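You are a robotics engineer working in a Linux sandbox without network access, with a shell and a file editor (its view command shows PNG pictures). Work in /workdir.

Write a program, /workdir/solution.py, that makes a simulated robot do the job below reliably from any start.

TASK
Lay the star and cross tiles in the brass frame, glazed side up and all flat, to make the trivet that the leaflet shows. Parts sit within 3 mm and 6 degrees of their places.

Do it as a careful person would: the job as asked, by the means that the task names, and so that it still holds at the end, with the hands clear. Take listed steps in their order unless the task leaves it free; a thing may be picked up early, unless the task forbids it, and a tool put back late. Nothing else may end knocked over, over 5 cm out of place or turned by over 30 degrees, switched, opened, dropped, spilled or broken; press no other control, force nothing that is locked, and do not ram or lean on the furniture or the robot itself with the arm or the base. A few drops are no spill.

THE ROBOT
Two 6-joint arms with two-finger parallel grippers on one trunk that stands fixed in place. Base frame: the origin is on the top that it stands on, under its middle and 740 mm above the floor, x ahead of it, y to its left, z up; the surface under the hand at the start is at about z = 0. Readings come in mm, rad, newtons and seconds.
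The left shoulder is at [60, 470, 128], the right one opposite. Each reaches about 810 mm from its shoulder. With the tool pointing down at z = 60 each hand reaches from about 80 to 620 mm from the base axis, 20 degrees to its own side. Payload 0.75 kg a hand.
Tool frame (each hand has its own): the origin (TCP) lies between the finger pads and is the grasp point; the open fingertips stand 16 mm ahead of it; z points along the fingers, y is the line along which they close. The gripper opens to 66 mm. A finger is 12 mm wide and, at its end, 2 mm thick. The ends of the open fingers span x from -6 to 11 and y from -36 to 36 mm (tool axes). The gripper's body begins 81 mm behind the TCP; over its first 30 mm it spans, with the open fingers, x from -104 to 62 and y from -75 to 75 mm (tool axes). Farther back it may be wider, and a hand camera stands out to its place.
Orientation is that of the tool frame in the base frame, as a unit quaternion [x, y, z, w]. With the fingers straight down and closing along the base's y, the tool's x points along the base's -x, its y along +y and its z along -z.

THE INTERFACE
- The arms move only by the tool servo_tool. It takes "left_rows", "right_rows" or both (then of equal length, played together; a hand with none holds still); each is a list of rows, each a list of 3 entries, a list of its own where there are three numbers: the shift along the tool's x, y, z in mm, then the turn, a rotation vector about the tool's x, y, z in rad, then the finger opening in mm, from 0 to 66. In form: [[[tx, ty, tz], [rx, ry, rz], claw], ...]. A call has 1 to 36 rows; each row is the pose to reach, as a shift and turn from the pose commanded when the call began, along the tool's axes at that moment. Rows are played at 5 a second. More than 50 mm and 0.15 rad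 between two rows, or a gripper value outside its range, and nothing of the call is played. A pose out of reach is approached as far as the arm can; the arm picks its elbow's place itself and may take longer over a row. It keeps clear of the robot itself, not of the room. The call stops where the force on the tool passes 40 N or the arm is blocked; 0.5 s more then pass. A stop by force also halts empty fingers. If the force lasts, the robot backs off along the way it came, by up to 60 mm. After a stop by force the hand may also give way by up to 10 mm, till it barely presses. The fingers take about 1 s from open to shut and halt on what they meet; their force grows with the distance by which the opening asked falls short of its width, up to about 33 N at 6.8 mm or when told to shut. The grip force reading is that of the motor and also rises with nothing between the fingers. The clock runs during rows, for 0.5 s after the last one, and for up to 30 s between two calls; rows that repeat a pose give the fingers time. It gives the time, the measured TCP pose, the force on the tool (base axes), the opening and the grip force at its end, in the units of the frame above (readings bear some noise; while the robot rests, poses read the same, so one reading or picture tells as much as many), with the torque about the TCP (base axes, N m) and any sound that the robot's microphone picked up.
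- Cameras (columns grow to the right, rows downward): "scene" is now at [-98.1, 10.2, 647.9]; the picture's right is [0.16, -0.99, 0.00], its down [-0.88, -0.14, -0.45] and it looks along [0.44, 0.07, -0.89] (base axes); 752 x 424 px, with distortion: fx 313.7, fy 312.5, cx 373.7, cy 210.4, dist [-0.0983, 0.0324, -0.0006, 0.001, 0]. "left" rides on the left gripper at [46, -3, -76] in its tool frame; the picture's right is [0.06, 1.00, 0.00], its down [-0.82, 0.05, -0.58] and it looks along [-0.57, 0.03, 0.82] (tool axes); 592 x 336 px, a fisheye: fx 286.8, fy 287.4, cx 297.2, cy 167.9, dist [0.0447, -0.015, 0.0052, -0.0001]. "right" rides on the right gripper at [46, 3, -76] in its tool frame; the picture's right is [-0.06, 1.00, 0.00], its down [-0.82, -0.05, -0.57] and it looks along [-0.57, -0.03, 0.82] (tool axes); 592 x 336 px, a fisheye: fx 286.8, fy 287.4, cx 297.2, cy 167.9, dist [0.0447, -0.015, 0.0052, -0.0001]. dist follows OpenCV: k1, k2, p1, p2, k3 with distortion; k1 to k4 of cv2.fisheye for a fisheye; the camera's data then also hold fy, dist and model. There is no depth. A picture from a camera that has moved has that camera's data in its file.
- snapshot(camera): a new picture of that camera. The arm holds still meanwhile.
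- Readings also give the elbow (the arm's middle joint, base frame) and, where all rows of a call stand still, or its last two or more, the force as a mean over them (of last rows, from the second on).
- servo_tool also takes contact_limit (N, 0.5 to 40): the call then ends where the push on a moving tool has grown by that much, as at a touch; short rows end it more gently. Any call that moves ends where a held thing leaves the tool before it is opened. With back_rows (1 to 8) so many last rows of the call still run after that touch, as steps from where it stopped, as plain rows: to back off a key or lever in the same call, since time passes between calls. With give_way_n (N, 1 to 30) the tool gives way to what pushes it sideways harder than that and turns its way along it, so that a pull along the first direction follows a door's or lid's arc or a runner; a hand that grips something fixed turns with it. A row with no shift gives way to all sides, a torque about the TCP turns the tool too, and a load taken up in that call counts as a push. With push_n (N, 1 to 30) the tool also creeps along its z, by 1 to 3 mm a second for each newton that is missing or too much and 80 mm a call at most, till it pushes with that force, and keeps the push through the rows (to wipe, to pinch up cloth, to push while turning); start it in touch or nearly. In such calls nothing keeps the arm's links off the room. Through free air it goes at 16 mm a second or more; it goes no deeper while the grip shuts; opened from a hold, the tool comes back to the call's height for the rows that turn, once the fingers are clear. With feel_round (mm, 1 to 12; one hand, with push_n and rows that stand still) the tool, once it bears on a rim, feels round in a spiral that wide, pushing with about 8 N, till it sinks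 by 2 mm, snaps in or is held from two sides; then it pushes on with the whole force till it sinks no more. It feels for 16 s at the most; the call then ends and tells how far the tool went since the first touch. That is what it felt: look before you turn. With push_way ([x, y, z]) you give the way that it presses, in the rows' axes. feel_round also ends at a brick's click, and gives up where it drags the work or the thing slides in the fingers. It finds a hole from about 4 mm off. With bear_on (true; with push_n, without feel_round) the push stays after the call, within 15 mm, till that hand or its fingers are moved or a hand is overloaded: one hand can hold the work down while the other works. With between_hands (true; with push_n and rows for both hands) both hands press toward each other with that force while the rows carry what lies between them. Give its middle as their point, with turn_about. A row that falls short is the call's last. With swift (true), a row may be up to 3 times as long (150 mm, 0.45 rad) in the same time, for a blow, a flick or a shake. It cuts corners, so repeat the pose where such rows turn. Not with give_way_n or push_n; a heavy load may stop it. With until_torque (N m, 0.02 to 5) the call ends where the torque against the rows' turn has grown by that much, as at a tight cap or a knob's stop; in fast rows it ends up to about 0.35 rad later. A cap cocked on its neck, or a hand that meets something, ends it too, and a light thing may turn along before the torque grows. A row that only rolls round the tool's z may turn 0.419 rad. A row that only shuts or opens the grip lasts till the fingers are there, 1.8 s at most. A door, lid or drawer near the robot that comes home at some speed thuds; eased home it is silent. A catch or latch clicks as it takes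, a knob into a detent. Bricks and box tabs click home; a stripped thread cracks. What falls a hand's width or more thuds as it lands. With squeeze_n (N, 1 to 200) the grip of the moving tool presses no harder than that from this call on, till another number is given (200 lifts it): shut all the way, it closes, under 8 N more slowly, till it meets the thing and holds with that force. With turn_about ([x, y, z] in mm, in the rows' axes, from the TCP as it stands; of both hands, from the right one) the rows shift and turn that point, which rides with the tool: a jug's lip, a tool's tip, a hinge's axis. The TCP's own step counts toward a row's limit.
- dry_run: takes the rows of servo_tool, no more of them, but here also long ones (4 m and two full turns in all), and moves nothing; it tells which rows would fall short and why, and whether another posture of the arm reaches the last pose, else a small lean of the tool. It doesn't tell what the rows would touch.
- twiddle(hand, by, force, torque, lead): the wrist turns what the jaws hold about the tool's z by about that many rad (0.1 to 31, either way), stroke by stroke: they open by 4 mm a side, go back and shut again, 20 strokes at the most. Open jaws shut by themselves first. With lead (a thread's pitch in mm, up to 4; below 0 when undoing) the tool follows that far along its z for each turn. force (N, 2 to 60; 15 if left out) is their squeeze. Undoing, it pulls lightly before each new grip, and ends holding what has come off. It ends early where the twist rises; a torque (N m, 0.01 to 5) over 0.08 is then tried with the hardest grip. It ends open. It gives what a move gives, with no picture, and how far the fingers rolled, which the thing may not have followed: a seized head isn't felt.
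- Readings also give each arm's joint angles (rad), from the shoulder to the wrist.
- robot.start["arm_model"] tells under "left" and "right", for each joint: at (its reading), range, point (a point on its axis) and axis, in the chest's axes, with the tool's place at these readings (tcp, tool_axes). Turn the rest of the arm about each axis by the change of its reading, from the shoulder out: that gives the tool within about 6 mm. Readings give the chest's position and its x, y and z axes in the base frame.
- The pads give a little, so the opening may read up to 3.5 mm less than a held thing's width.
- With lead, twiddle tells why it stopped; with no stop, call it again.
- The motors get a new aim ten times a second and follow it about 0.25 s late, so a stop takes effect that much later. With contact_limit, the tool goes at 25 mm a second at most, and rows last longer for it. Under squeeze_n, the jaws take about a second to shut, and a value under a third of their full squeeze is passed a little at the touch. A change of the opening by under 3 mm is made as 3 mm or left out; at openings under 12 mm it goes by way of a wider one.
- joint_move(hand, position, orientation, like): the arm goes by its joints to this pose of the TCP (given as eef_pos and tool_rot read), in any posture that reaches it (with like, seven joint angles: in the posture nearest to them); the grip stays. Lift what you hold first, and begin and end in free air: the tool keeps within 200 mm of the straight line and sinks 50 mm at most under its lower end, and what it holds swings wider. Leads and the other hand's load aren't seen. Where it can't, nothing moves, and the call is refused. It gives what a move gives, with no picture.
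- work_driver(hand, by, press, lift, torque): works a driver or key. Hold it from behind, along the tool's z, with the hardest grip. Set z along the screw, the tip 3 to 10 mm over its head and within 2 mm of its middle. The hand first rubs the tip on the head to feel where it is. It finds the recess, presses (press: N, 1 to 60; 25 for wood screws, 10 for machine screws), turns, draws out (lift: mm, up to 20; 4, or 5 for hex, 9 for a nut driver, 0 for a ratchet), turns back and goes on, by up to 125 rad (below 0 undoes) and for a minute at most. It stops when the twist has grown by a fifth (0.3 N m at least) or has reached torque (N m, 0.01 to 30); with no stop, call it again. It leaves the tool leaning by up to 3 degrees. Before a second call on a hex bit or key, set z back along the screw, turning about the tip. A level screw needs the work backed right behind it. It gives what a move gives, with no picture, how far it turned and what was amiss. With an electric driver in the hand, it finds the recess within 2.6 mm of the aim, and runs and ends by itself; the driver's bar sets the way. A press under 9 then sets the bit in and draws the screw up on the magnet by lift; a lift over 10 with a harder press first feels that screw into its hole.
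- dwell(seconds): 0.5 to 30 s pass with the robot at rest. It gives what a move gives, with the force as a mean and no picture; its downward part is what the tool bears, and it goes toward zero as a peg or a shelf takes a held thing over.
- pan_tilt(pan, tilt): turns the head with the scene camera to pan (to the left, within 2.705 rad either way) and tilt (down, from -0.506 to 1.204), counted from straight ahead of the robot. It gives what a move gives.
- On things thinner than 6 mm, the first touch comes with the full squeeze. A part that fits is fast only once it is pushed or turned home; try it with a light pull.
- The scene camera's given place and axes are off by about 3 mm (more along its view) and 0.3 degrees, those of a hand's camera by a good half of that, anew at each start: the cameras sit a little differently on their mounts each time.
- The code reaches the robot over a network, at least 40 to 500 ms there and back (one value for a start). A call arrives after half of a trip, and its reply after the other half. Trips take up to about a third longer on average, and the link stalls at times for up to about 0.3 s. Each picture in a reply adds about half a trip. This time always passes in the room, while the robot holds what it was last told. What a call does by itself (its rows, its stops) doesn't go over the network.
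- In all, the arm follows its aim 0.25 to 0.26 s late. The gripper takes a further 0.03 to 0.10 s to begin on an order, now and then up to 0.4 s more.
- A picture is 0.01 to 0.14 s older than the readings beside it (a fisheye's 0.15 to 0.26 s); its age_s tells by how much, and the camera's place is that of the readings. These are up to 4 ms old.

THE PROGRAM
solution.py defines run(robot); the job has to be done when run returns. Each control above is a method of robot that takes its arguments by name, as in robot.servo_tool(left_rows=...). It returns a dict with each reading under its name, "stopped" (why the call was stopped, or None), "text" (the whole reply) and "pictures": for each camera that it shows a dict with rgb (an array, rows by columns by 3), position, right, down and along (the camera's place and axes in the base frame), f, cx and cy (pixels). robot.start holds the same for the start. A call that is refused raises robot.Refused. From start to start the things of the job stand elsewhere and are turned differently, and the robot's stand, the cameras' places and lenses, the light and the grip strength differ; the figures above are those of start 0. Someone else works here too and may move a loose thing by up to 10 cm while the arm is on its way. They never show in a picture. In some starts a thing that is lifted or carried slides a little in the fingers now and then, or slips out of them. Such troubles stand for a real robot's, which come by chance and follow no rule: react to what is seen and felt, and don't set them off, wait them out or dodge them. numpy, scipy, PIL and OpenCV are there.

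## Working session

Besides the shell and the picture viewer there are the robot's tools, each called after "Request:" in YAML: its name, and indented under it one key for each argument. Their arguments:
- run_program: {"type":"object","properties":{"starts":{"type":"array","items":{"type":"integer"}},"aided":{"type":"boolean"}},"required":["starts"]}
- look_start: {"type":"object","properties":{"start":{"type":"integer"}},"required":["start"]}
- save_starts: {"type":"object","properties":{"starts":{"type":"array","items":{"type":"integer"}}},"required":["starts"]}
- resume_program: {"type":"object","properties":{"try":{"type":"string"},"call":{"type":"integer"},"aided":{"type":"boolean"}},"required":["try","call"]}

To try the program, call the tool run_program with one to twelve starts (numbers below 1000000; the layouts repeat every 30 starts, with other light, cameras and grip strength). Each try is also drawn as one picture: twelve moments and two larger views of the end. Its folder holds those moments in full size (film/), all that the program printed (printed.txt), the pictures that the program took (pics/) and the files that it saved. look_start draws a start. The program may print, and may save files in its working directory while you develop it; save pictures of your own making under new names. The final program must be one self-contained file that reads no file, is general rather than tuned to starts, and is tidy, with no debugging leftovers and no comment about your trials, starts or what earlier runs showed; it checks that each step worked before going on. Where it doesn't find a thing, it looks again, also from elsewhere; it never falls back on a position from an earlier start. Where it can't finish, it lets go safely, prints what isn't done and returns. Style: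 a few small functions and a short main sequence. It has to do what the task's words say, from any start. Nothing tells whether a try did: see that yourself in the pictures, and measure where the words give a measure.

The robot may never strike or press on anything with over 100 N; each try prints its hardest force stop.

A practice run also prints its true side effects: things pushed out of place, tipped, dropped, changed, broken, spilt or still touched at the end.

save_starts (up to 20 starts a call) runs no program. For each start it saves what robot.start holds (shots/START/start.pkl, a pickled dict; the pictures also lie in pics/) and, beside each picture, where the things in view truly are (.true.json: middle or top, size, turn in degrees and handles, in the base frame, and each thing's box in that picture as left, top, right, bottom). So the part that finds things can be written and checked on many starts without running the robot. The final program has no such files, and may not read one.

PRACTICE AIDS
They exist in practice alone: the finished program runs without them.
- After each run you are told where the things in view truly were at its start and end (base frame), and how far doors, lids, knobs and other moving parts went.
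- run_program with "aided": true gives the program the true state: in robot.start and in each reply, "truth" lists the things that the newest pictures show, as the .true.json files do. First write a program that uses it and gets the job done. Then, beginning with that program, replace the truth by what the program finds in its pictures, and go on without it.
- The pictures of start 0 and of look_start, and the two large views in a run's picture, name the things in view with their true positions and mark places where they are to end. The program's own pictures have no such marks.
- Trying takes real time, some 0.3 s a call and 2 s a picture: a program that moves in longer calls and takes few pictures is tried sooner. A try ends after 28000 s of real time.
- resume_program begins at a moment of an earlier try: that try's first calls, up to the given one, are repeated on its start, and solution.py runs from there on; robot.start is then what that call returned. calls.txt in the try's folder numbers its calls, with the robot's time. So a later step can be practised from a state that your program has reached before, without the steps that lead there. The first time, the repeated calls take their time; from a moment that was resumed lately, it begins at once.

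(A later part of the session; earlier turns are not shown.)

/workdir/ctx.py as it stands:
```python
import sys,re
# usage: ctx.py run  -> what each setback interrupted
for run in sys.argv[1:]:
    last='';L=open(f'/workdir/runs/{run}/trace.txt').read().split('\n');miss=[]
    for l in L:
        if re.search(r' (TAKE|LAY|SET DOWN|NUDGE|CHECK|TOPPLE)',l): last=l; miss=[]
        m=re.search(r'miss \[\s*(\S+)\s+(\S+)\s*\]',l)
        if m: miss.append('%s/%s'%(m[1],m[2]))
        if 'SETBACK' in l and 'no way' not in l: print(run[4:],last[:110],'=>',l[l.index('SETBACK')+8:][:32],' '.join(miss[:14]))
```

View /workdir/runs/018_start27/film.png

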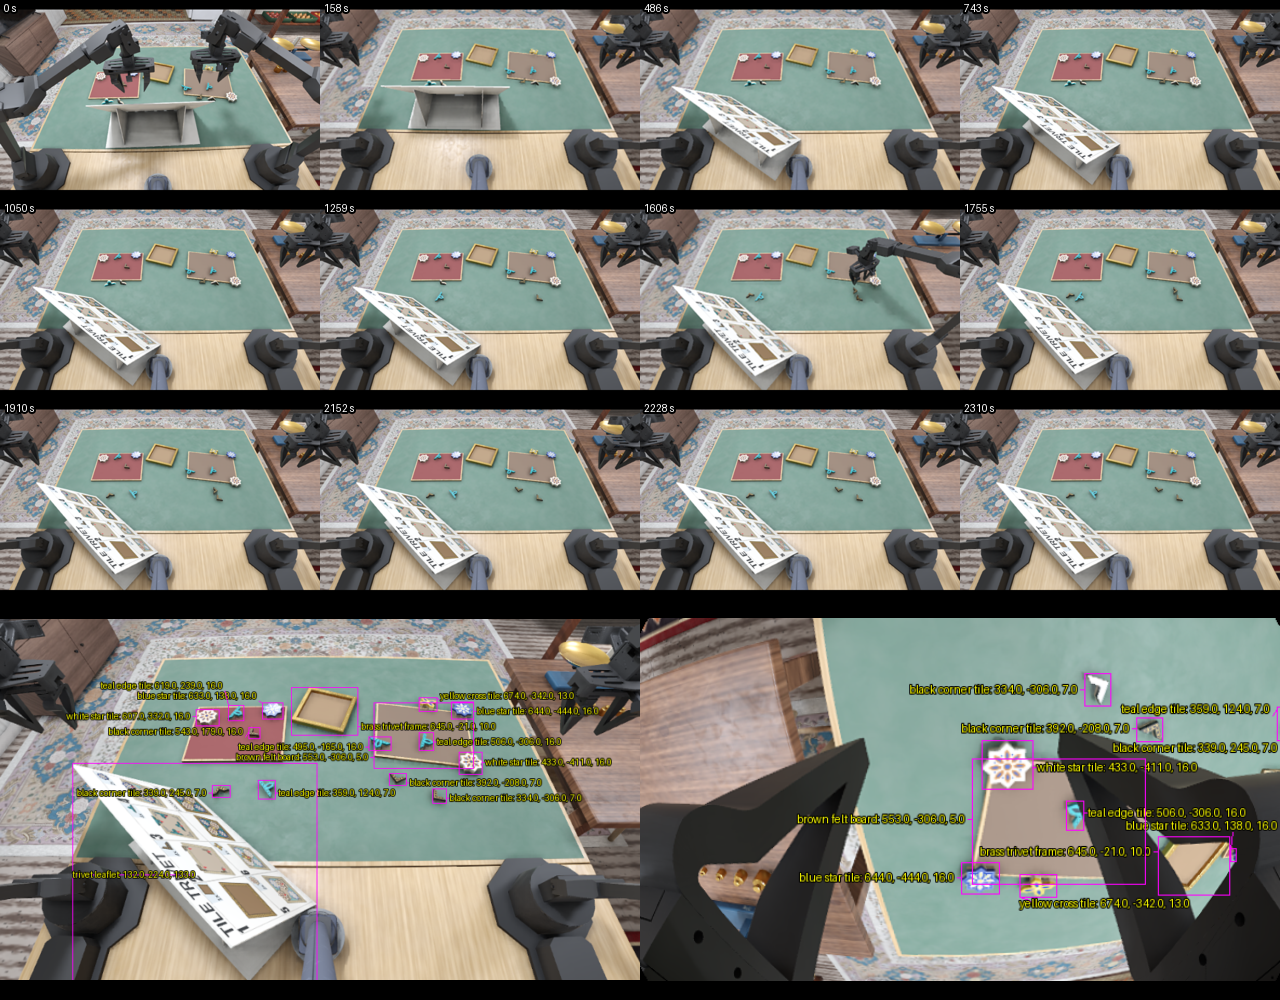

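View /workdir/v/rev.png

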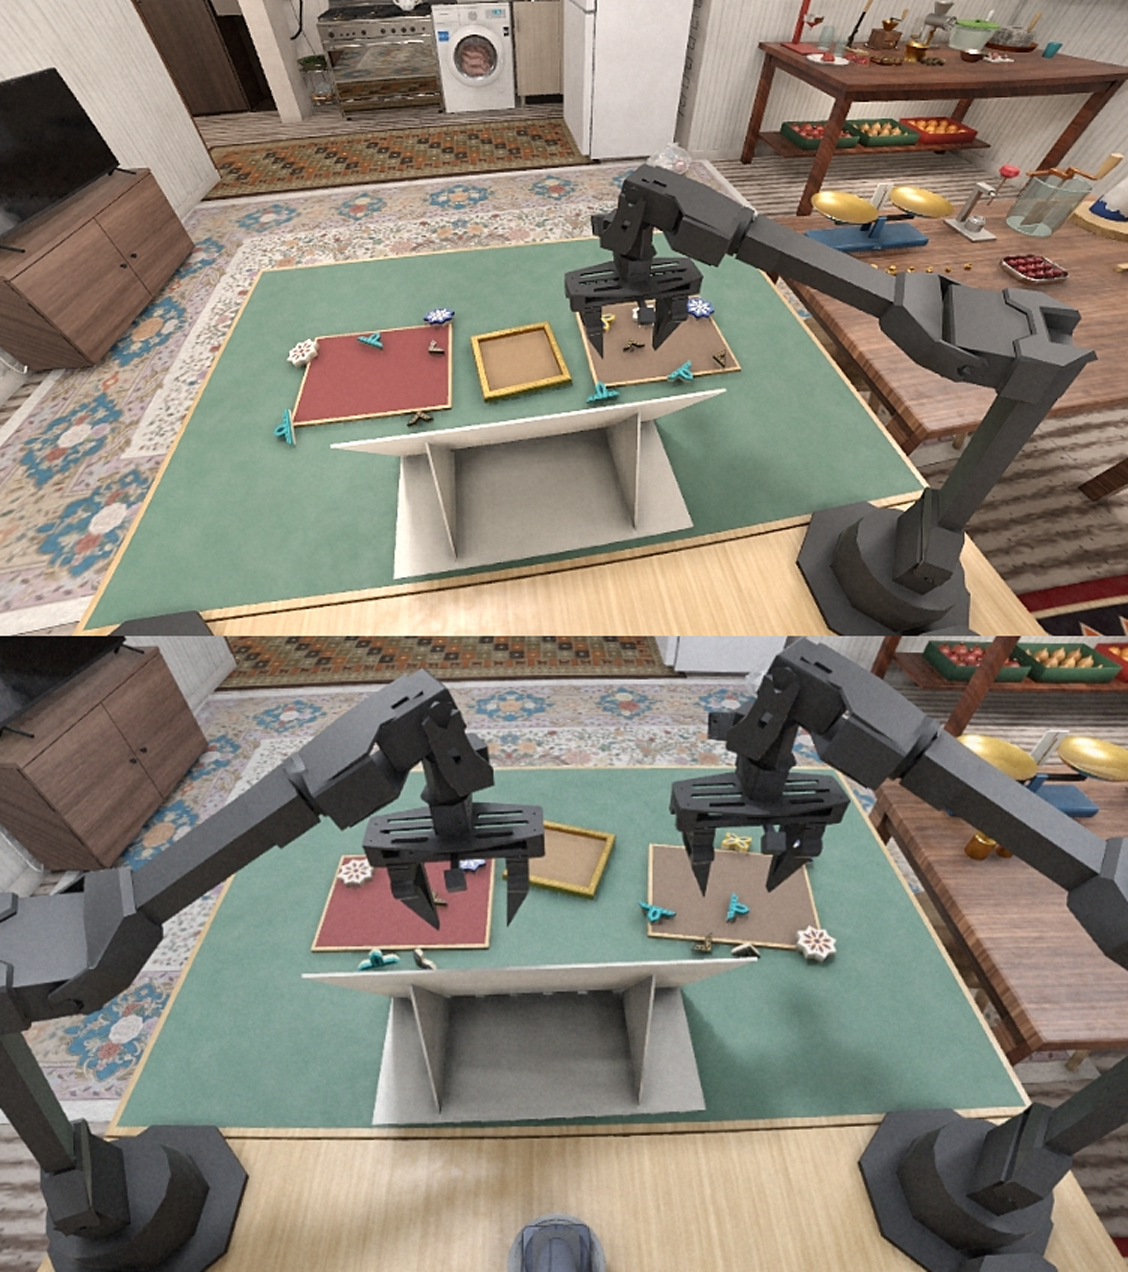

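Request:
look_start:
  start: 12

```text
time_s: 0.0
left_eef_pos: [343.4, 696.1, 205.5]
left_tool_rot: [-0.002, 1.0, -0.009, -0.012]
left_ft_force: [0.4, -1.1, 0.2]
left_wrist_torque: [0.0, 0.0, 0.03]
left_finger_gap: 66.0
left_grasp_force: 0.0
left_joint angles: [-0.674, 0.031, 0.0, 1.609, -0.002, 1.531, -0.67]
left_elbow: [113.9, 513.1, 426.2]
right_eef_pos: [315.9, -157.4, 256.5]
right_tool_rot: [-0.003, 1.0, -0.005, -0.004]
right_ft_force: [0.3, -0.2, -0.4]
right_wrist_torque: [-0.01, 0.0, 0.01]
right_finger_gap: 66.0
right_grasp_force: 0.0
right_joint angles: [0.885, 0.171, 0.0, 1.255, 0.002, 1.73, 0.88]
right_elbow: [130.0, -384.8, 413.1]
chest position: [0.3, 0.0, 128.0]
chest axes: [[1.0, -0.0002, 0.0], [0.0002, 1.0, 0.0], [0.0, 0.0, 1.0]]
head pan, tilt: [-0.159, 0.737]
pictures: runs/019_start12/pics/000_scene.png, runs/019_start12/pics/000_right.png, runs/019_start12/pics/000_left.png
```

View /workdir/runs/019_start12/pics/000_scene.png

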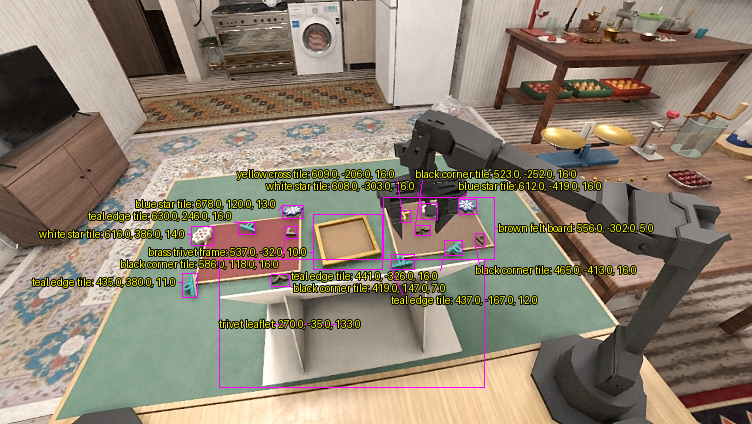

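```bash
cd /workdir && python3 ctx.py 018_start49 018_start6 018_start7 018_start11 018_start13 018_start22 018_start26 018_start29 | cut -c1-230; for s in 19 49 6 7 11 13 22 26 29 5; do echo $s $(grep -c TAKE runs/018_start$s/trace.txt) takes $(grep -c NUDGE runs/018_start$s/trace.txt) nudges $(grep -c SURVEY runs/018_start$s/trace.txt) surveys $(grep -c CHECK runs/018_start$s/trace.txt) checks $(grep FINAL runs/018_start$s/trace.txt | tail -1); done
```

```text
start49  374 c144 p51 TAKE right corner [ 483.9 -347.6    4.4] tilt 3 lean 0 w 8.7 open 22.7 cost 0.1 => the corner tile isn't where it w 
start6  159 c50 p18 TAKE left corner [325.7 226.6  13.9] tilt 3 lean 0 w 8.7 open 22.7 cost 0.1 => the corner tile isn't where it w 
start7  620 c253 p91 TAKE left corner [544.9 340.2   3.8] tilt 0 lean 8 w 8.7 open 22.7 cost 0.6 => the corner tile isn't where it w 
start7 1334 c574 p218 TAKE right edge [248.1  44.4  16. ] tilt 0 lean 24 w 8.7 open 22.7 cost 14.3 => the hand doesn't come to rest wh 0.7/11.9 1.4/3.1 0.2/8.3 0.7/4. 0.4/12.2 1.5/3.3 0.7/11.6 0.8/3.2 1.1/9.8 1.1/3.2 0.5/11.9 0.9/
start7 1442 c629 p242 TAKE left edge [235.9  55.6  17.5] tilt 3 lean 0 w 8.7 open 22.7 cost 5.9 => the edge tile isn't where it was 
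start7 1633 c697 p269 TAKE left edge [249.8  42.4  24.1] tilt 38 lean 8 w 18.3 open 32.3 cost 6.8 => the hand doesn't come to rest wh 1.5/10.9 2.6/6.6 2./10.3 2.5/6.4 0.5/11.4 1.8/5.9 1.9/9.7 2.2/6.3 1.7/11.1 2.3/6.4 1.3/11.1 0.9/
start11 1050 c474 p183 TAKE right white star [ 250.2 -406.8   15.9] tilt 19 lean 0 w 54 open 66.0 cost 2.2 => the white star tile isn't where  
start13 1042 c484 p191 LAY 9 held off [ 0.2 -0.2  1.1] [ 0.  -0.1 -0. ] => the left arm didn't get there: s 
start22  369 c148 p52 LAY 1 held off [ 0.2 -0.2  0.6] [-3.3 -0.3  0.1] => there is no room to lay the corn 0.5/14.7
start26  750 c362 p148 TAKE left corner [426.  264.1  11.8] tilt 21 lean 24 w 8.7 open 22.7 cost 11.3 => the corner tile isn't where it w 
start29  971 c435 p168 TAKE left edge [488.4 326.9   6.1] tilt 2 lean 0 w 18.3 open 32.3 cost 0.4 => the edge tile isn't where it was 
19 15 takes 0 nudges 3 surveys 4 checks 1175 c546 p211 FINAL 0.5 0.5 0.7 0.2 0.6 1.1 0.8 0.2 1.5 1.3 1.5 1.4 1.1
49 16 takes 2 nudges 5 surveys 5 checks 1434 c635 p246 FINAL 0.4 1.0 1.1 1.1 2.3 0.9 1.6 0.9 1.5 1.3 1.1 1.2 1.3
6 14 takes 0 nudges 3 surveys 5 checks 1113 c490 p195 FINAL 1.1 1.0 0.9 1.2 0.9 0.8 0.6 0.5 0.9 0.7 1.0 0.7 1.5
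7 20 takes 4 nudges 14 surveys 15 checks 2115 c885 p345 FINAL 1.0 0.6 0.8 0.6 0.5 1.4 1.2 0.7 1.0 1.0 1.6 1.3 0.5
11 16 takes 1 nudges 5 surveys 5 checks 1307 c579 p222 FINAL 0.8 1.0 1.1 1.0 0.8 0.6 0.8 1.1 0.8 0.6 0.9 1.4 0.9
13 16 takes 5 nudges 6 surveys 15 checks 1796 c838 p340 FINAL 0.8 0.9 0.8 0.7 0.9 0.5 1.7 1.0 1.7 1.6 0.9 1.2 0.4
22 21 takes 4 nudges 7 surveys 9 checks 1892 c939 p367 FINAL 1.3 1.2 1.4 1.1 1.3 1.0 0.8 1.4 1.9 0.8 0.7 1.0 1.1
26 15 takes 5 nudges 4 surveys 3 checks 1564 c722 p290 FINAL 0.7 1.4 0.9 1.1 1.3 0.4 1.1 0.9 1.0 1.3 1.6 1.5 1.9
29 17 takes 2 nudges 6 surveys 5 checks 1554 c694 p269 FINAL 0.8 1.3 1.0 1.1 1.3 1.3 0.8 0.8 1.5 0.1 0.5 0.3 1.2
5 13 takes 3 nudges 1 surveys 4 checks 1111 c557 p226 FINAL 0.9 0.7 1.4 0.5 2.0 0.5 1.2 0.3 0.7 0.7 1.9 0.7 0.4
```

```bash
cd /workdir && grep -E "TAKE|LAY|SETBACK|SET DOWN|TOPPLE|NUDGE|CHECK|ADOPT|recog" runs/018_start7/trace.txt | cut -c1-150 | sed -n 14,80p
```

```text
 130 c42 p15   recog 2 [ 266. -118.   13.] ('corner', array([ 264.8, -118.7,   10.1]), 75) share 0.71 0.3s
 146 c46 p16   recog 1 [424. 342.  13.] ('edge', array([421.6, 362.5,   9.6]), 19) share 0.75 0.1s
 150 c48 p17   recog 1 [424. 290.  13.] ('corner', array([429.3, 285.8,  13.9]), 89) share 0.58 0.1s
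 158 c50 p18   recog 2 [424. 290.  13.] ('corner', array([431.1, 285.7,  17.5]), 89) share 0.64 0.3s
 165 c52 p19   recog 1 [422. 226.  13.] ('corner', array([423. , 225.4,  14.8]), 90) share 0.78 0.1s
 173 c54 p20   recog 2 [422. 226.  13.] ('corner', array([426.1, 226.3,  16.9]), 90) share 0.77 0.4s
 182 c57 p21 TAKE right corner [ 264.8 -118.7   10.1] tilt 75 lean 90 w 14.0 open 28.0 cost -1.5
 211 c69 p26 SET DOWN [ 100.  -164.    14.7] lean 3 tile tilt 91
 229 c77 p27 TOPPLE
 250 c88 p30   recog 1 [ 107.9 -179.9   10. ] ('corner', array([ 120.1, -180.4,    4.2]), 9) share 0.66 0.1s
 258 c91 p31 TAKE left corner [431.1 285.7  17.5] tilt 89 lean 90 w 14.0 open 28.0 cost 0.2
 287 c103 p36 SET DOWN [532.  364.   14.4] lean 0 tile tilt 90
 308 c111 p37 TOPPLE
 329 c122 p40   recog 1 [544.6 348.5  10. ] ('corner', array([544.9, 340.2,   3.8]), 0) share 0.77 0.1s
 337 c125 p41 TAKE left corner [426.1 226.3  16.9] tilt 90 lean 90 w 14.0 open 28.0 cost 1.8
 365 c137 p46 SET DOWN [484.  436.   14.3] lean 0 tile tilt 90
 385 c145 p47 TOPPLE
 406 c156 p50   recog 1 [473.9 419.6  10. ] ('corner', array([473.7, 410.6,   4.8]), 2) share 0.82 0.1s
 413 c158 p51 TAKE left corner [473.7 410.6   4.8] tilt 2 lean 0 w 8.7 open 22.7 cost 0.2
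 441 c170 p56 LAY 3 held off [-0.1 -0.5 -0. ] [ 0.2  0.4 -0.3]
 484 c186 p62 TAKE right corner [ 221.5 -158.8   14.2] tilt 7 lean 0 w 8.7 open 22.7 cost 0.4
 511 c198 p67 LAY 1 held off [0.2 0.1 1. ] [ 0.4  1.3 -0.3]
 534 c210 p72 TAKE right corner [ 120.1 -180.4    4.2] tilt 9 lean 0 w 8.7 open 22.7 cost 0.6
 570 c227 p79 LAY 0 held off [ 0.1 -0.1  1.5] [-0.1 -1.1 -0.4]
 620 c253 p91 TAKE left corner [544.9 340.2   3.8] tilt 0 lean 8 w 8.7 open 22.7 cost 0.6
 643 c260 p93 SETBACK the corner tile isn't where it was
 671 c270 p95   recog 1 [544.5 340.8   4.9] ('blue star', array([522.9, 310.3,  -5.1]), 180) share 0.00 0.1s
 680 c273 p96   recog 2 [544.5 340.8   4.9] ('edge', array([509.7, 323.8,  -8.7]), 173) share 0.00 0.4s
 699 c277 p97   recog 3 [544.5 340.8   4.9] ('corner', array([504. , 330.1,  25.1]), 172) share 0.00 0.8s
 717 c282 p99   recog 1 [486. 290.  13.] ('corner', array([495.2, 285.1,   4. ]), 2) share 0.77 0.1s
 724 c284 p100 TAKE left corner [495.2 285.1   4. ] tilt 2 lean 16 w 8.7 open 22.7 cost 7.9
 763 c302 p108 LAY 2 held off [ 0.6 -0.1  0.8] [-0.8 -1.2  0.3]
 807 c319 p114 TAKE right edge [ 345.4 -419.2   11.1] tilt 4 lean 0 w 18.3 open 32.3 cost 0.1
 834 c331 p119 LAY 4 held off [-0.2 -0.3  1.5] [-1.5  2.1 -0.8]
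 860 c343 p124 TAKE left edge [298.7 130.   15.1] tilt 2 lean 0 w 18.3 open 32.3 cost 0.2
 895 c357 p129 LAY 6 held off [-0.   0.3 -0.7] [-0.1  0.2  0.2]
 925 c373 p136 TAKE left edge [421.6 362.5   9.6] tilt 19 lean 8 w 18.3 open 32.3 cost 1.3
 957 c387 p141 LAY 7 held off [0.  0.  0.3] [0.1 0.3 0.5]
 983 c399 p146 TAKE right edge [ 411.9 -272.6   13.1] tilt 11 lean 16 w 18.3 open 32.3 cost 3.4
1018 c413 p151 LAY 5 held off [-0.   0.  -0.3] [-1.3  0.8  0.1]
1052 c426 p156 NUDGE 1 [-0.1 -1.1  1.3] [-3.9  1.2  1.9]
1095 c450 p166 TAKE right blue star [ 183.2 -234.2   16.1] tilt 4 lean 0 w 54 open 66.0 cost 0.4
1122 c462 p171 LAY 8 held off [-0.7 -0.2 -0.2] [ 0.2  0.4 -0.5]
1146 c474 p176 CHECK 4
1153 c477 p177 TAKE left blue star [244.  347.8  15.7] tilt 1 lean 0 w 54 open 66.0 cost 0.8
1186 c490 p182 LAY 9 held off [ 0.7 -0.3 -0.3] [ 0.1 -0.1 -0.1]
1212 c502 p187 NUDGE 6 [-3.2 -0.6  0. ] [ 0.   0.  -0.2]
1261 c533 p200 CHECK 2
1265 c535 p201 NUDGE 6 [ 2.3 -0.7  0. ] [0.  0.  0.2]
1320 c569 p216 CHECK 2
1334 c574 p218 TAKE right edge [248.1  44.4  16. ] tilt 0 lean 24 w 8.7 open 22.7 cost 14.3
1417 c619 p240 SETBACK the hand doesn't come to rest where it should
1442 c629 p242 TAKE left edge [235.9  55.6  17.5] tilt 3 lean 0 w 8.7 open 22.7 cost 5.9
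1465 c636 p245 SETBACK the edge tile isn't where it was
1495 c646 p247   recog 1 [242.6  47.4   9.8] ('edge', array([253.5,  40.5,  12.5]), 32) share 0.63 0.1s
1495 c648 p249 ADOPT True
1495 c648 p249 CHECK 3
1513 c652 p251 CHECK 0
1528 c655 p252 CHECK 2
1545 c658 p253 CHECK 1
1560 c661 p254 NUDGE 6 [-5.3  2.9 -3.4] [29.6 16.7 -0.4]
1618 c692 p267 CHECK 2
1633 c697 p269 TAKE left edge [249.8  42.4  24.1] tilt 38 lean 8 w 18.3 open 32.3 cost 6.8
1716 c742 p291 SETBACK the hand doesn't come to rest where it should
1739 c752 p293 SETBACK there is no way to take the edge tile
1759 c760 p295   recog 1 [248.9  42.8  16.2] ('edge', array([247.4,  47.3,  22.6]), 8) share 0.40 0.1s
1767 c762 p296   recog 2 [248.9  42.8  16.2] ('edge', array([250.8,  44.6,  17. ]), 2) share 0.52 0.5s
```

```bash
cd /workdir && awk '$1>=1186 && $1<=1480' runs/018_start7/trace.txt | cut -c1-170 | grep -v "reloc frame" | head -150
```

```text
1186 c489 p181   glide l 57 to [243.6 344.6  75. ] err [ 0.5 -0.7  1. ] [-0.2 -0.2 -0. ] F [-0.4  0.2 -3.3]
1186 c490 p182   reloc blue star share 0.92 len 2916 moved [-0.3 -1.1 -0.1] [ 0.2 -0.1  0.5] 0.3s
1186 c490 p182 LAY 9 held off [ 0.7 -0.3 -0.3] [ 0.1 -0.1 -0.1]
1193 c491 p182   glide l 321 to [217.3  25.5  75. ] err [ 0.8  0.1 -0.2] [-0.1 -0.3  0.1] F [-0.6  2.1 -0.6]
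1193 c492 p183   reloc blue star share 0.92 len 2918 moved [-0.  0.  0.] [ 0. -0.  0.] 0.3s
1198 c493 p183   glide l 26 to [216.4  26.4  48.9] err [-0.8 -0.6 -1.4] [ 0.4  0.2 -0.6] F [-0.5 -0.3  1.3]
1198 c494 p184   reloc blue star share 0.91 len 2918 moved [-0.  0.  0.] [0. 0. 0.] 0.3s
1201 c495 p184   glide l 13 to [215.6  25.1  34.8] err [0.3 0.3 0.1] [-0.1  0.1  0. ] F [-0.3 -1.1  1.6]
1201 c496 p185   reloc blue star share 0.91 len 2918 moved [-0.  0.  0.] [ 0.   0.1 -0. ] 0.3s
1201 c496 p185   miss [ 0.4 11.2] release 6.0 drift [-1.4 -2.   0. ]
1205 c497 p185   glide l 11 to [216.   25.4  23.8] err [-0.3  0.3 -0.2] [0. 0. 0.] F [ 1.  -0.7  1. ]
1205 c498 p186   reloc blue star share 0.89 len 2921 moved [-0.   0.   0.1] [-0.1  0.  -0. ] 0.4s
1205 c498 p186   miss [ 0.7 -0.2] release 6.0 drift [-1.5 -2.5  0. ]
1207 c499 p186   grip 66.0 gap 65.5 force 0.0
1210 c500 p186   glide l 35 to [213.3  24.1  58.1] err [-0.1 -0.8 -0.1] [0.1 0.1 0.1] F [ 1.2  0.2 -2.2]
1212 c501 p186   grip 66.0 gap 65.8 force 0.2
1212 c502 p187   reloc corner face share 0.84 len 246 moved [ 0.  -0.3 -0.4] [-0.  -0.1  0.4] 0.1s
1212 c502 p187   seat 3 True [ 0.1 -0.5  0. ] [0.  0.  0.1]
1212 c502 p187   reloc edge face share 0.98 len 446 moved [3.3 0.5 0.3] [ 0.4 -0.3  0.2] 0.1s
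1212 c502 p187   seat 6 True [-3.2 -0.6  0. ] [ 0.   0.  -0.2]
1212 c502 p187   reloc edge face share 0.98 len 411 moved [ 0.1 -0.3 -0.2] [ 0.2 -0.   0.1] 0.1s
1212 c502 p187   seat 7 True [0.2 0.4 0. ] [ 0.   0.  -0.1]
1212 c502 p187   reloc blue star face share 0.90 len 1545 moved [-0.4  0.4  0.8] [0.1 0.3 0.5] 0.3s
1212 c502 p187   seat 9 True [-0.4 -0.   0. ] [0.  0.  0.5]
1212 c502 p187 NUDGE 6 [-3.2 -0.6  0. ] [ 0.   0.  -0.2]
1216 c503 p187   glide l 16 to [213.1  22.8  75. ] err [-0.   0.7  0.2] [ 0.1 -0.1 -0. ] F [ 0.  -0.7 -1.5]
1219 c504 p187   glide l 47 to [245.7  56.5  83. ] err [-0.  -0.2 -0.2] [-0.2 -0.  -0.1] F [ 1.8 -5.1 -1.1]
1222 c505 p187   grip 0 gap 0.0 force 19.3
1222 c506 p188   reloc edge face share 0.48 len 287 moved [ 0.1 -0.2 -0.4] [-0.2  0.8 -0.2] 0.1s
1222 c506 p188   seat 6 False [-3.2 -0.6  0. ] [ 0.   0.  -0.2]
1226 c507 p188   glide l 35 to [251.3  51.1  49.1] err [-1.1  0.1 -0.4] [-0.   0.2 -0.3] F [0.3 0.1 2. ]
1226 c508 p189   reloc edge face share 0.93 len 370 moved [-0.1  0.1  0.4] [ 0.4  0.3 -0.2] 0.2s
1226 c508 p189   seat 6 True [-3.1 -0.5  0. ] [ 0.   0.  -0.4]
1230 c509 p189   glide l 13 to [250.2  49.6  35.4] err [ 1.5 -0.2  0.6] [ 0.  -0.2 -0.2] F [ 0.2 -0.7  0.8]
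1230 c510 p190   reloc edge face share 0.94 len 372 moved [-0.1  0.1  0.4] [ 0.1 -0.1  0.1] 0.1s
1230 c510 p190   seat 6 True [-3.1 -0.5  0. ] [ 0.   0.  -0.2]
1230 c510 p190   miss [ 0.6 11.5] release 6.0 drift [-0.3 -2.3  0. ]
1233 c511 p190   glide l 12 to [251.7  49.4  24.5] err [-0.6 -0.2 -0.5] [0. 0. 0.] F [ 1.  -0.3  1.4]
1233 c512 p191   reloc edge face share 0.85 len 269 moved [0.  0.2 0.5] [ 0.5 -0.2  0. ] 0.1s
1233 c512 p191   seat 6 True [-3.2 -0.5  0. ] [ 0.   0.  -0.2]
1233 c512 p191   miss [ 0.5 -0.3] release 6.0 drift [-0.9 -2.5  0. ]
1236 c513 p191   push [-0. -0. -4.] moved [-0.  -0.4 -1.1] F [ 0.   2.2 10.9]
1236 c514 p192   reloc edge face share 0.85 len 265 moved [ 0.  -0.1  0.4] [ 0.2 -0.7  0.1] 0.1s
1236 c514 p192   seat 6 True [-3.3 -0.3  0. ] [ 0.   0.  -0.1]
1238 c515 p192   push [-1.2 -0.1 -0. ] moved [ 0.  -0.1 -0. ] F [ 1.4  0.5 11.9]
1238 c516 p193   reloc edge face share 0.86 len 265 moved [-0.   0.1  0.5] [ 0.3 -0.5 -0.1] 0.1s
1238 c516 p193   seat 6 True [-3.4 -0.2  0. ] [ 0.   0.  -0.2]
1240 c517 p193   push [-1.2 -0.1 -0. ] moved [-0. -0. -0.] F [ 1.  -0.7 11. ]
1240 c518 p194   reloc edge face share 0.84 len 260 moved [-0.1  0.   0.4] [ 0.2 -0.3 -0. ] 0.1s
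1240 c518 p194   seat 6 True [-3.4 -0.1  0. ] [ 0.   0.  -0.2]
1242 c519 p194   push [-1.2 -0.  -0. ] moved [ 0.  -0.1  0.1] F [ 1.1  0.2 11.5]
1242 c520 p195   reloc edge face share 0.84 len 260 moved [-0.1  0.1  0.3] [ 0.4 -0.3  0.1] 0.1s
1242 c520 p195   seat 6 True [-3.3 -0.   0. ] [ 0.   0.  -0.1]
1244 c521 p195   push [-1.2 -0.  -0. ] moved [ 0. -0. -0.] F [ 1.5  0.  10.3]
1244 c522 p196   reloc edge face share 0.84 len 260 moved [-0.1  0.1  0.3] [ 0.3 -0.3  0.1] 0.1s
1244 c522 p196   seat 6 True [-3.3  0.   0. ] [ 0.  0. -0.]
1246 c523 p196   push [-1.2  0.  -0. ] moved [-0.1 -0.  -0. ] F [ 3.1 -2.2 10.9]
1246 c524 p197   reloc edge face share 0.84 len 260 moved [-0.1  0.1  0.3] [ 0.3 -0.3  0.1] 0.1s
1246 c524 p197   seat 6 True [-3.3  0.1 -0. ] [0. 0. 0.]
1248 c525 p197   push [-1.2  0.  -0. ] moved [ 0. -0. -0.] F [ 3.6 -3.9  9.9]
1248 c526 p198   reloc edge face share 0.84 len 260 moved [-0.1  0.1  0.2] [ 0.3 -0.4  0.1] 0.1s
1248 c526 p198   seat 6 True [-3.2  0.1  0. ] [0.  0.  0.2]
1250 c527 p198   push [-1.2  0.  -0. ] moved [-0.1 -0.  -0. ] F [ 3.3 -1.9  9.7]
1250 c528 p199   reloc edge face share 0.84 len 260 moved [-0.1  0.1  0.3] [ 0.4 -0.4  0.1] 0.1s
1250 c528 p199   seat 6 True [-3.1  0.1  0. ] [0.  0.  0.2]
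1252 c529 p199   push [-1.2  0.  -0. ] moved [-0.2  0.   0. ] F [ 3.5 -2.6  9.6]
1255 c530 p199   push [ 0.  0. 12.] moved [-8.9  2.4 -0. ] F [ 2.1 -1.9 -1.2]
1258 c531 p199   glide l 35 to [241.8  50.8  57.9] err [ 0.8 -0.9  1. ] [-0.1 -0.4  0.1] F [ 1.3 -1.2 -1.5]
1261 c532 p199   grip 66.0 gap 66.1 force 0.0
1261 c533 p200   reloc corner face share 0.94 len 265 moved [-0.3 -0.2 -0.4] [ 0.4 -0.1  0.1] 0.1s
1261 c533 p200   seat 3 True [ 0.2 -0.7  0. ] [0.  0.  0.1]
1261 c533 p200   reloc blue star face share 0.73 len 1241 moved [-0.9  0.3  0.9] [0.1 0.1 0.7] 0.3s
1261 c533 p200   seat 9 True [-1.  -0.8  0. ] [0.  0.  1.2]
1261 c533 p200   reloc edge face share 0.73 len 434 moved [-5.6  0.9  0.9] [0.7 0.4 0. ] 0.1s
1261 c533 p200   seat 6 True [ 2.3 -0.7  0. ] [0.  0.  0.2]
1261 c533 p200 CHECK 2
1265 c534 p200   glide l 51 to [292.3  50.6  76. ] err [-0.5 -0.3 -0.5] [-0.2 -0.  -0.2] F [-1.9  4.3 -0.7]
1265 c535 p201   reloc corner face share 0.94 len 237 moved [ 0.3 -0.1 -0.8] [0.4 0.5 0.2] 0.1s
1265 c535 p201   seat 2 True [-0.   0.9  0. ] [0.  0.  0.7]
1265 c535 p201 NUDGE 6 [ 2.3 -0.7  0. ] [0.  0.  0.2]
1271 c536 p201   glide l 53 to [240.3  56.3  83. ] err [-0.5 -0.5 -0.8] [-0.1 -0.1  0.3] F [ 0.4 -2.2 -0.9]
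1274 c537 p201   grip 0 gap 0.0 force 19.5
1274 c538 p202   reloc edge face share 0.52 len 272 moved [ 0.3 -0.2 -0.7] [-0.   0.7 -0.1] 0.1s
1274 c538 p202   seat 6 True [ 2.1 -0.7  0. ] [0.  0.  0.1]
1278 c539 p202   glide l 35 to [245.9  51.2  48.9] err [-0.1  0.3 -0.2] [ 0.1 -0.3 -0.1] F [-0.6 -0.4  0.7]
1278 c540 p203   reloc edge face share 0.88 len 372 moved [-0.2  0.2  0.4] [0.9 0.2 0.1] 0.1s
1278 c540 p203   seat 6 True [ 2.3 -0.7  0. ] [0.  0.  0.2]
1282 c541 p203   glide l 14 to [245.6  49.8  35.1] err [ 1.8 -0.2  0.8] [ 0.2 -0.1 -0.3] F [ 0.4 -0.2  2.4]
1282 c542 p204   reloc edge face share 0.95 len 379 moved [-0.   0.1  0.6] [ 0.3 -0.2  0.1] 0.1s
1282 c542 p204   seat 6 True [ 2.2 -0.6  0. ] [0.  0.  0.3]
1282 c542 p204   miss [ 2.  11.7] release 6.0 drift [-0.8 -2.8  0. ]
1285 c543 p204   glide l 13 to [245.4  49.5  49.2] err [-1.7 -1.2  0.5] [-0.2  0.4 -0. ] F [ 1.4 -0.4 -1.7]
1285 c544 p205   reloc edge face share 0.97 len 387 moved [-0.2  0.2  0.5] [ 0.6  0.  -0.1] 0.1s
1285 c544 p205   seat 6 True [ 2.3 -0.7  0. ] [0.  0.  0.2]
1289 c545 p205   glide l 14 to [245.4  49.5  35.4] err [-0.3 -0.4  0. ] [ 0.1 -0.1 -0. ] F [ 0.4 -0.3  1.9]
1289 c546 p206   reloc edge face share 0.93 len 362 moved [0.  0.1 0.6] [ 0.4 -0.1  0. ] 0.1s
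1289 c546 p206   seat 6 True [ 2.2 -0.6  0. ] [0.  0.  0.3]
1289 c546 p206   miss [ 0.3 11.2] release 6.0 drift [-0.8 -3.2  0. ]
1292 c547 p206   glide l 11 to [245.1  49.1  24.2] err [-0.  0.  0.] [0.2 0.  0. ] F [ 0.2 -0.4  0.9]
1292 c548 p207   reloc edge face share 0.85 len 268 moved [-0.1  0.2  0.5] [ 0.4  0.  -0.1] 0.1s
1292 c548 p207   seat 6 True [ 2.2 -0.6  0. ] [0.  0.  0.2]
1292 c548 p207   miss [ 0.1 -0.2] release 6.0 drift [-1.1 -3.   0. ]
1294 c549 p207   push [-0. -0. -4.] moved [ 0.2  0.3 -1.2] F [-0.9  1.1 13.7]
1294 c550 p208   reloc edge face share 0.75 len 255 moved [0.  0.1 0.6] [ 0.2 -0.1  0.1] 0.1s
1294 c550 p208   seat 6 True [ 2.1 -0.5  0. ] [0.  0.  0.3]
1297 c551 p208   push [ 1.2 -0.2  0. ] moved [ 0.1 -0.2  0. ] F [-1.8  1.6 11.2]
1297 c552 p209   reloc edge face share 0.75 len 255 moved [-0.1  0.1  0.5] [ 0.3 -0.1  0. ] 0.1s
1297 c552 p209   seat 6 True [ 2.1 -0.4  0. ] [0.  0.  0.3]
1299 c553 p209   push [ 1.2 -0.2  0. ] moved [ 0.  -0.1 -0. ] F [-2.   2.2  9.5]
1299 c554 p210   reloc edge face share 0.75 len 255 moved [-0.1  0.1  0.5] [ 0.2 -0.1 -0. ] 0.1s
1299 c554 p210   seat 6 True [ 2.  -0.3  0. ] [0.  0.  0.3]
1301 c555 p210   push [ 1.2 -0.1  0. ] moved [ 0.1 -0.1  0. ] F [-3.3  6.3  9.2]
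1301 c556 p211   reloc edge face share 0.75 len 255 moved [-0.   0.1  0.5] [ 0.3 -0.1  0. ] 0.1s
1301 c556 p211   seat 6 True [ 1.9 -0.1  0. ] [0.  0.  0.3]
1303 c557 p211   push [ 1.2 -0.1  0. ] moved [ 0.4 -0.5  0.2] F [-3.1  4.8  8.1]
1303 c558 p212   reloc edge face share 0.74 len 259 moved [ 0.2 -0.4  0.3] [ 0.3  0.  -0.2] 0.1s
1303 c558 p212   seat 6 True [ 1.7  0.4 -0. ] [0. 0. 0.]
1305 c559 p212   push [1.2 0.3 0. ] moved [ 0.1 -0.1 -0.1] F [-3.7  5.6  9.2]
1305 c560 p213   reloc edge face share 0.75 len 256 moved [0.  0.1 0.4] [ 0.4 -0.1  0.1] 0.1s
1305 c560 p213   seat 6 True [ 1.6  0.4 -0. ] [0.  0.  0.1]
1307 c561 p213   push [1.2 0.3 0. ] moved [ 0.2 -0.2  0.1] F [-3.1  4.1  8.6]
1307 c562 p214   reloc edge face share 0.75 len 256 moved [0.1 0.  0.5] [ 0.5 -0.1 -0.1] 0.1s
1307 c562 p214   seat 6 True [ 1.4  0.6 -0. ] [0. 0. 0.]
1309 c563 p214   push [1.1 0.5 0. ] moved [ 0.2 -0.2 -0.1] F [-4.7  4.9  8.6]
1309 c564 p215   reloc edge face share 0.75 len 256 moved [0.  0.  0.4] [ 0.6 -0.2 -0.1] 0.1s
1309 c564 p215   seat 6 True [1.3 0.7 0. ] [ 0.  0. -0.]
1312 c565 p215   push [1.  0.6 0. ] moved [ 0.1 -0.1 -0.2] F [-4.   3.2  8. ]
1314 c566 p215   push [ 0.  0. 12.] moved [5.5 4.9 1. ] F [-2.   2.2 -0.5]
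1317 c567 p215   glide l 35 to [252.   52.9  58.9] err [ 0.2 -0.4  0.7] [ 0.1 -0.1 -0. ] F [-0.3 -1.4 -2.4]
1320 c568 p215   grip 66.0 gap 65.8 force 0.0
1320 c569 p216   reloc corner face share 0.92 len 256 moved [-0.1 -0.1 -0.3] [ 0.5 -0.1  0.1] 0.1s
1320 c569 p216   seat 3 True [ 0.2 -0.7  0. ] [0.  0.  0.2]
1320 c569 p216   reloc blue star face share 0.78 len 1188 moved [0.3 0.1 1. ] [ 0.1  0.2 -0.7] 0.3s
1320 c569 p216   seat 9 True [-0.6 -1.   0. ] [0.  0.  0.5]
1320 c569 p216   reloc edge face share 0.57 len 409 moved [4.  1.6 0.5] [0.3 0.8 0. ] 0.1s
1320 c569 p216   seat 6 True [-2.8 -0.7  0. ] [ 0.   0.  -0.1]
1320 c569 p216 CHECK 2
1324 c570 p216   glide l 43 to [292.4  50.7  76. ] err [-0.5 -1.3 -0.2] [ 0.2  0.  -0. ] F [-0.7  3.2 -0.4]
1324 c571 p217   reloc corner face share 0.94 len 237 moved [ 0.1 -0.2 -0.6] [ 0.4  0.6 -0. ] 0.1s
1324 c571 p217   seat 2 True [-0.   0.9  0. ] [0.  0.  0.7]
1333 c572 p217   glide l 468 to [296.6 470.  274. ] err [-3.7 -1.5 -1.9] [ 0.   0.1 -0.1] F [-0.8 -0.7 -2.1]
1334 c574 p218 SURVEY frame [252.  -6.   9.] h3.0 t0.0 leaflet [476.   -0.6   0. ] h0.0 t0.0 loose 4 2.4s
1334 c574 p218   free spot 10.1 1.3s
1334 c574 p218   free spot 10.3 1.3s
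1334 c574 p218   free spot 9.5 1.2s
1334 c574 p218 TAKE right edge [248.1  44.4  16. ] tilt 0 lean 24 w 8.7 open 22.7 cost 14.3
1348 c575 p218   glide r 564 to [256.4  56.4  75. ] err [-0.1  0.4  0.3] [0.2 0.1 0. ] F [-0.9 -6.3 -0.6]
1350 c576 p218   grip 22.7 gap 22.4 force 0.1
1350 c577 p219   reloc edge share 0.90 len 467 moved [-8.6 12.8  1.4] [ 2.9 -2.4  1.8] 0.6s
1354 c578 p219   glide r 32 to [257.6  70.2  46.3] err [ 0.5 -0.5 -0.4] [-0.3  0.2 -0.1] F [-0.4 -1.3  1.2]
```

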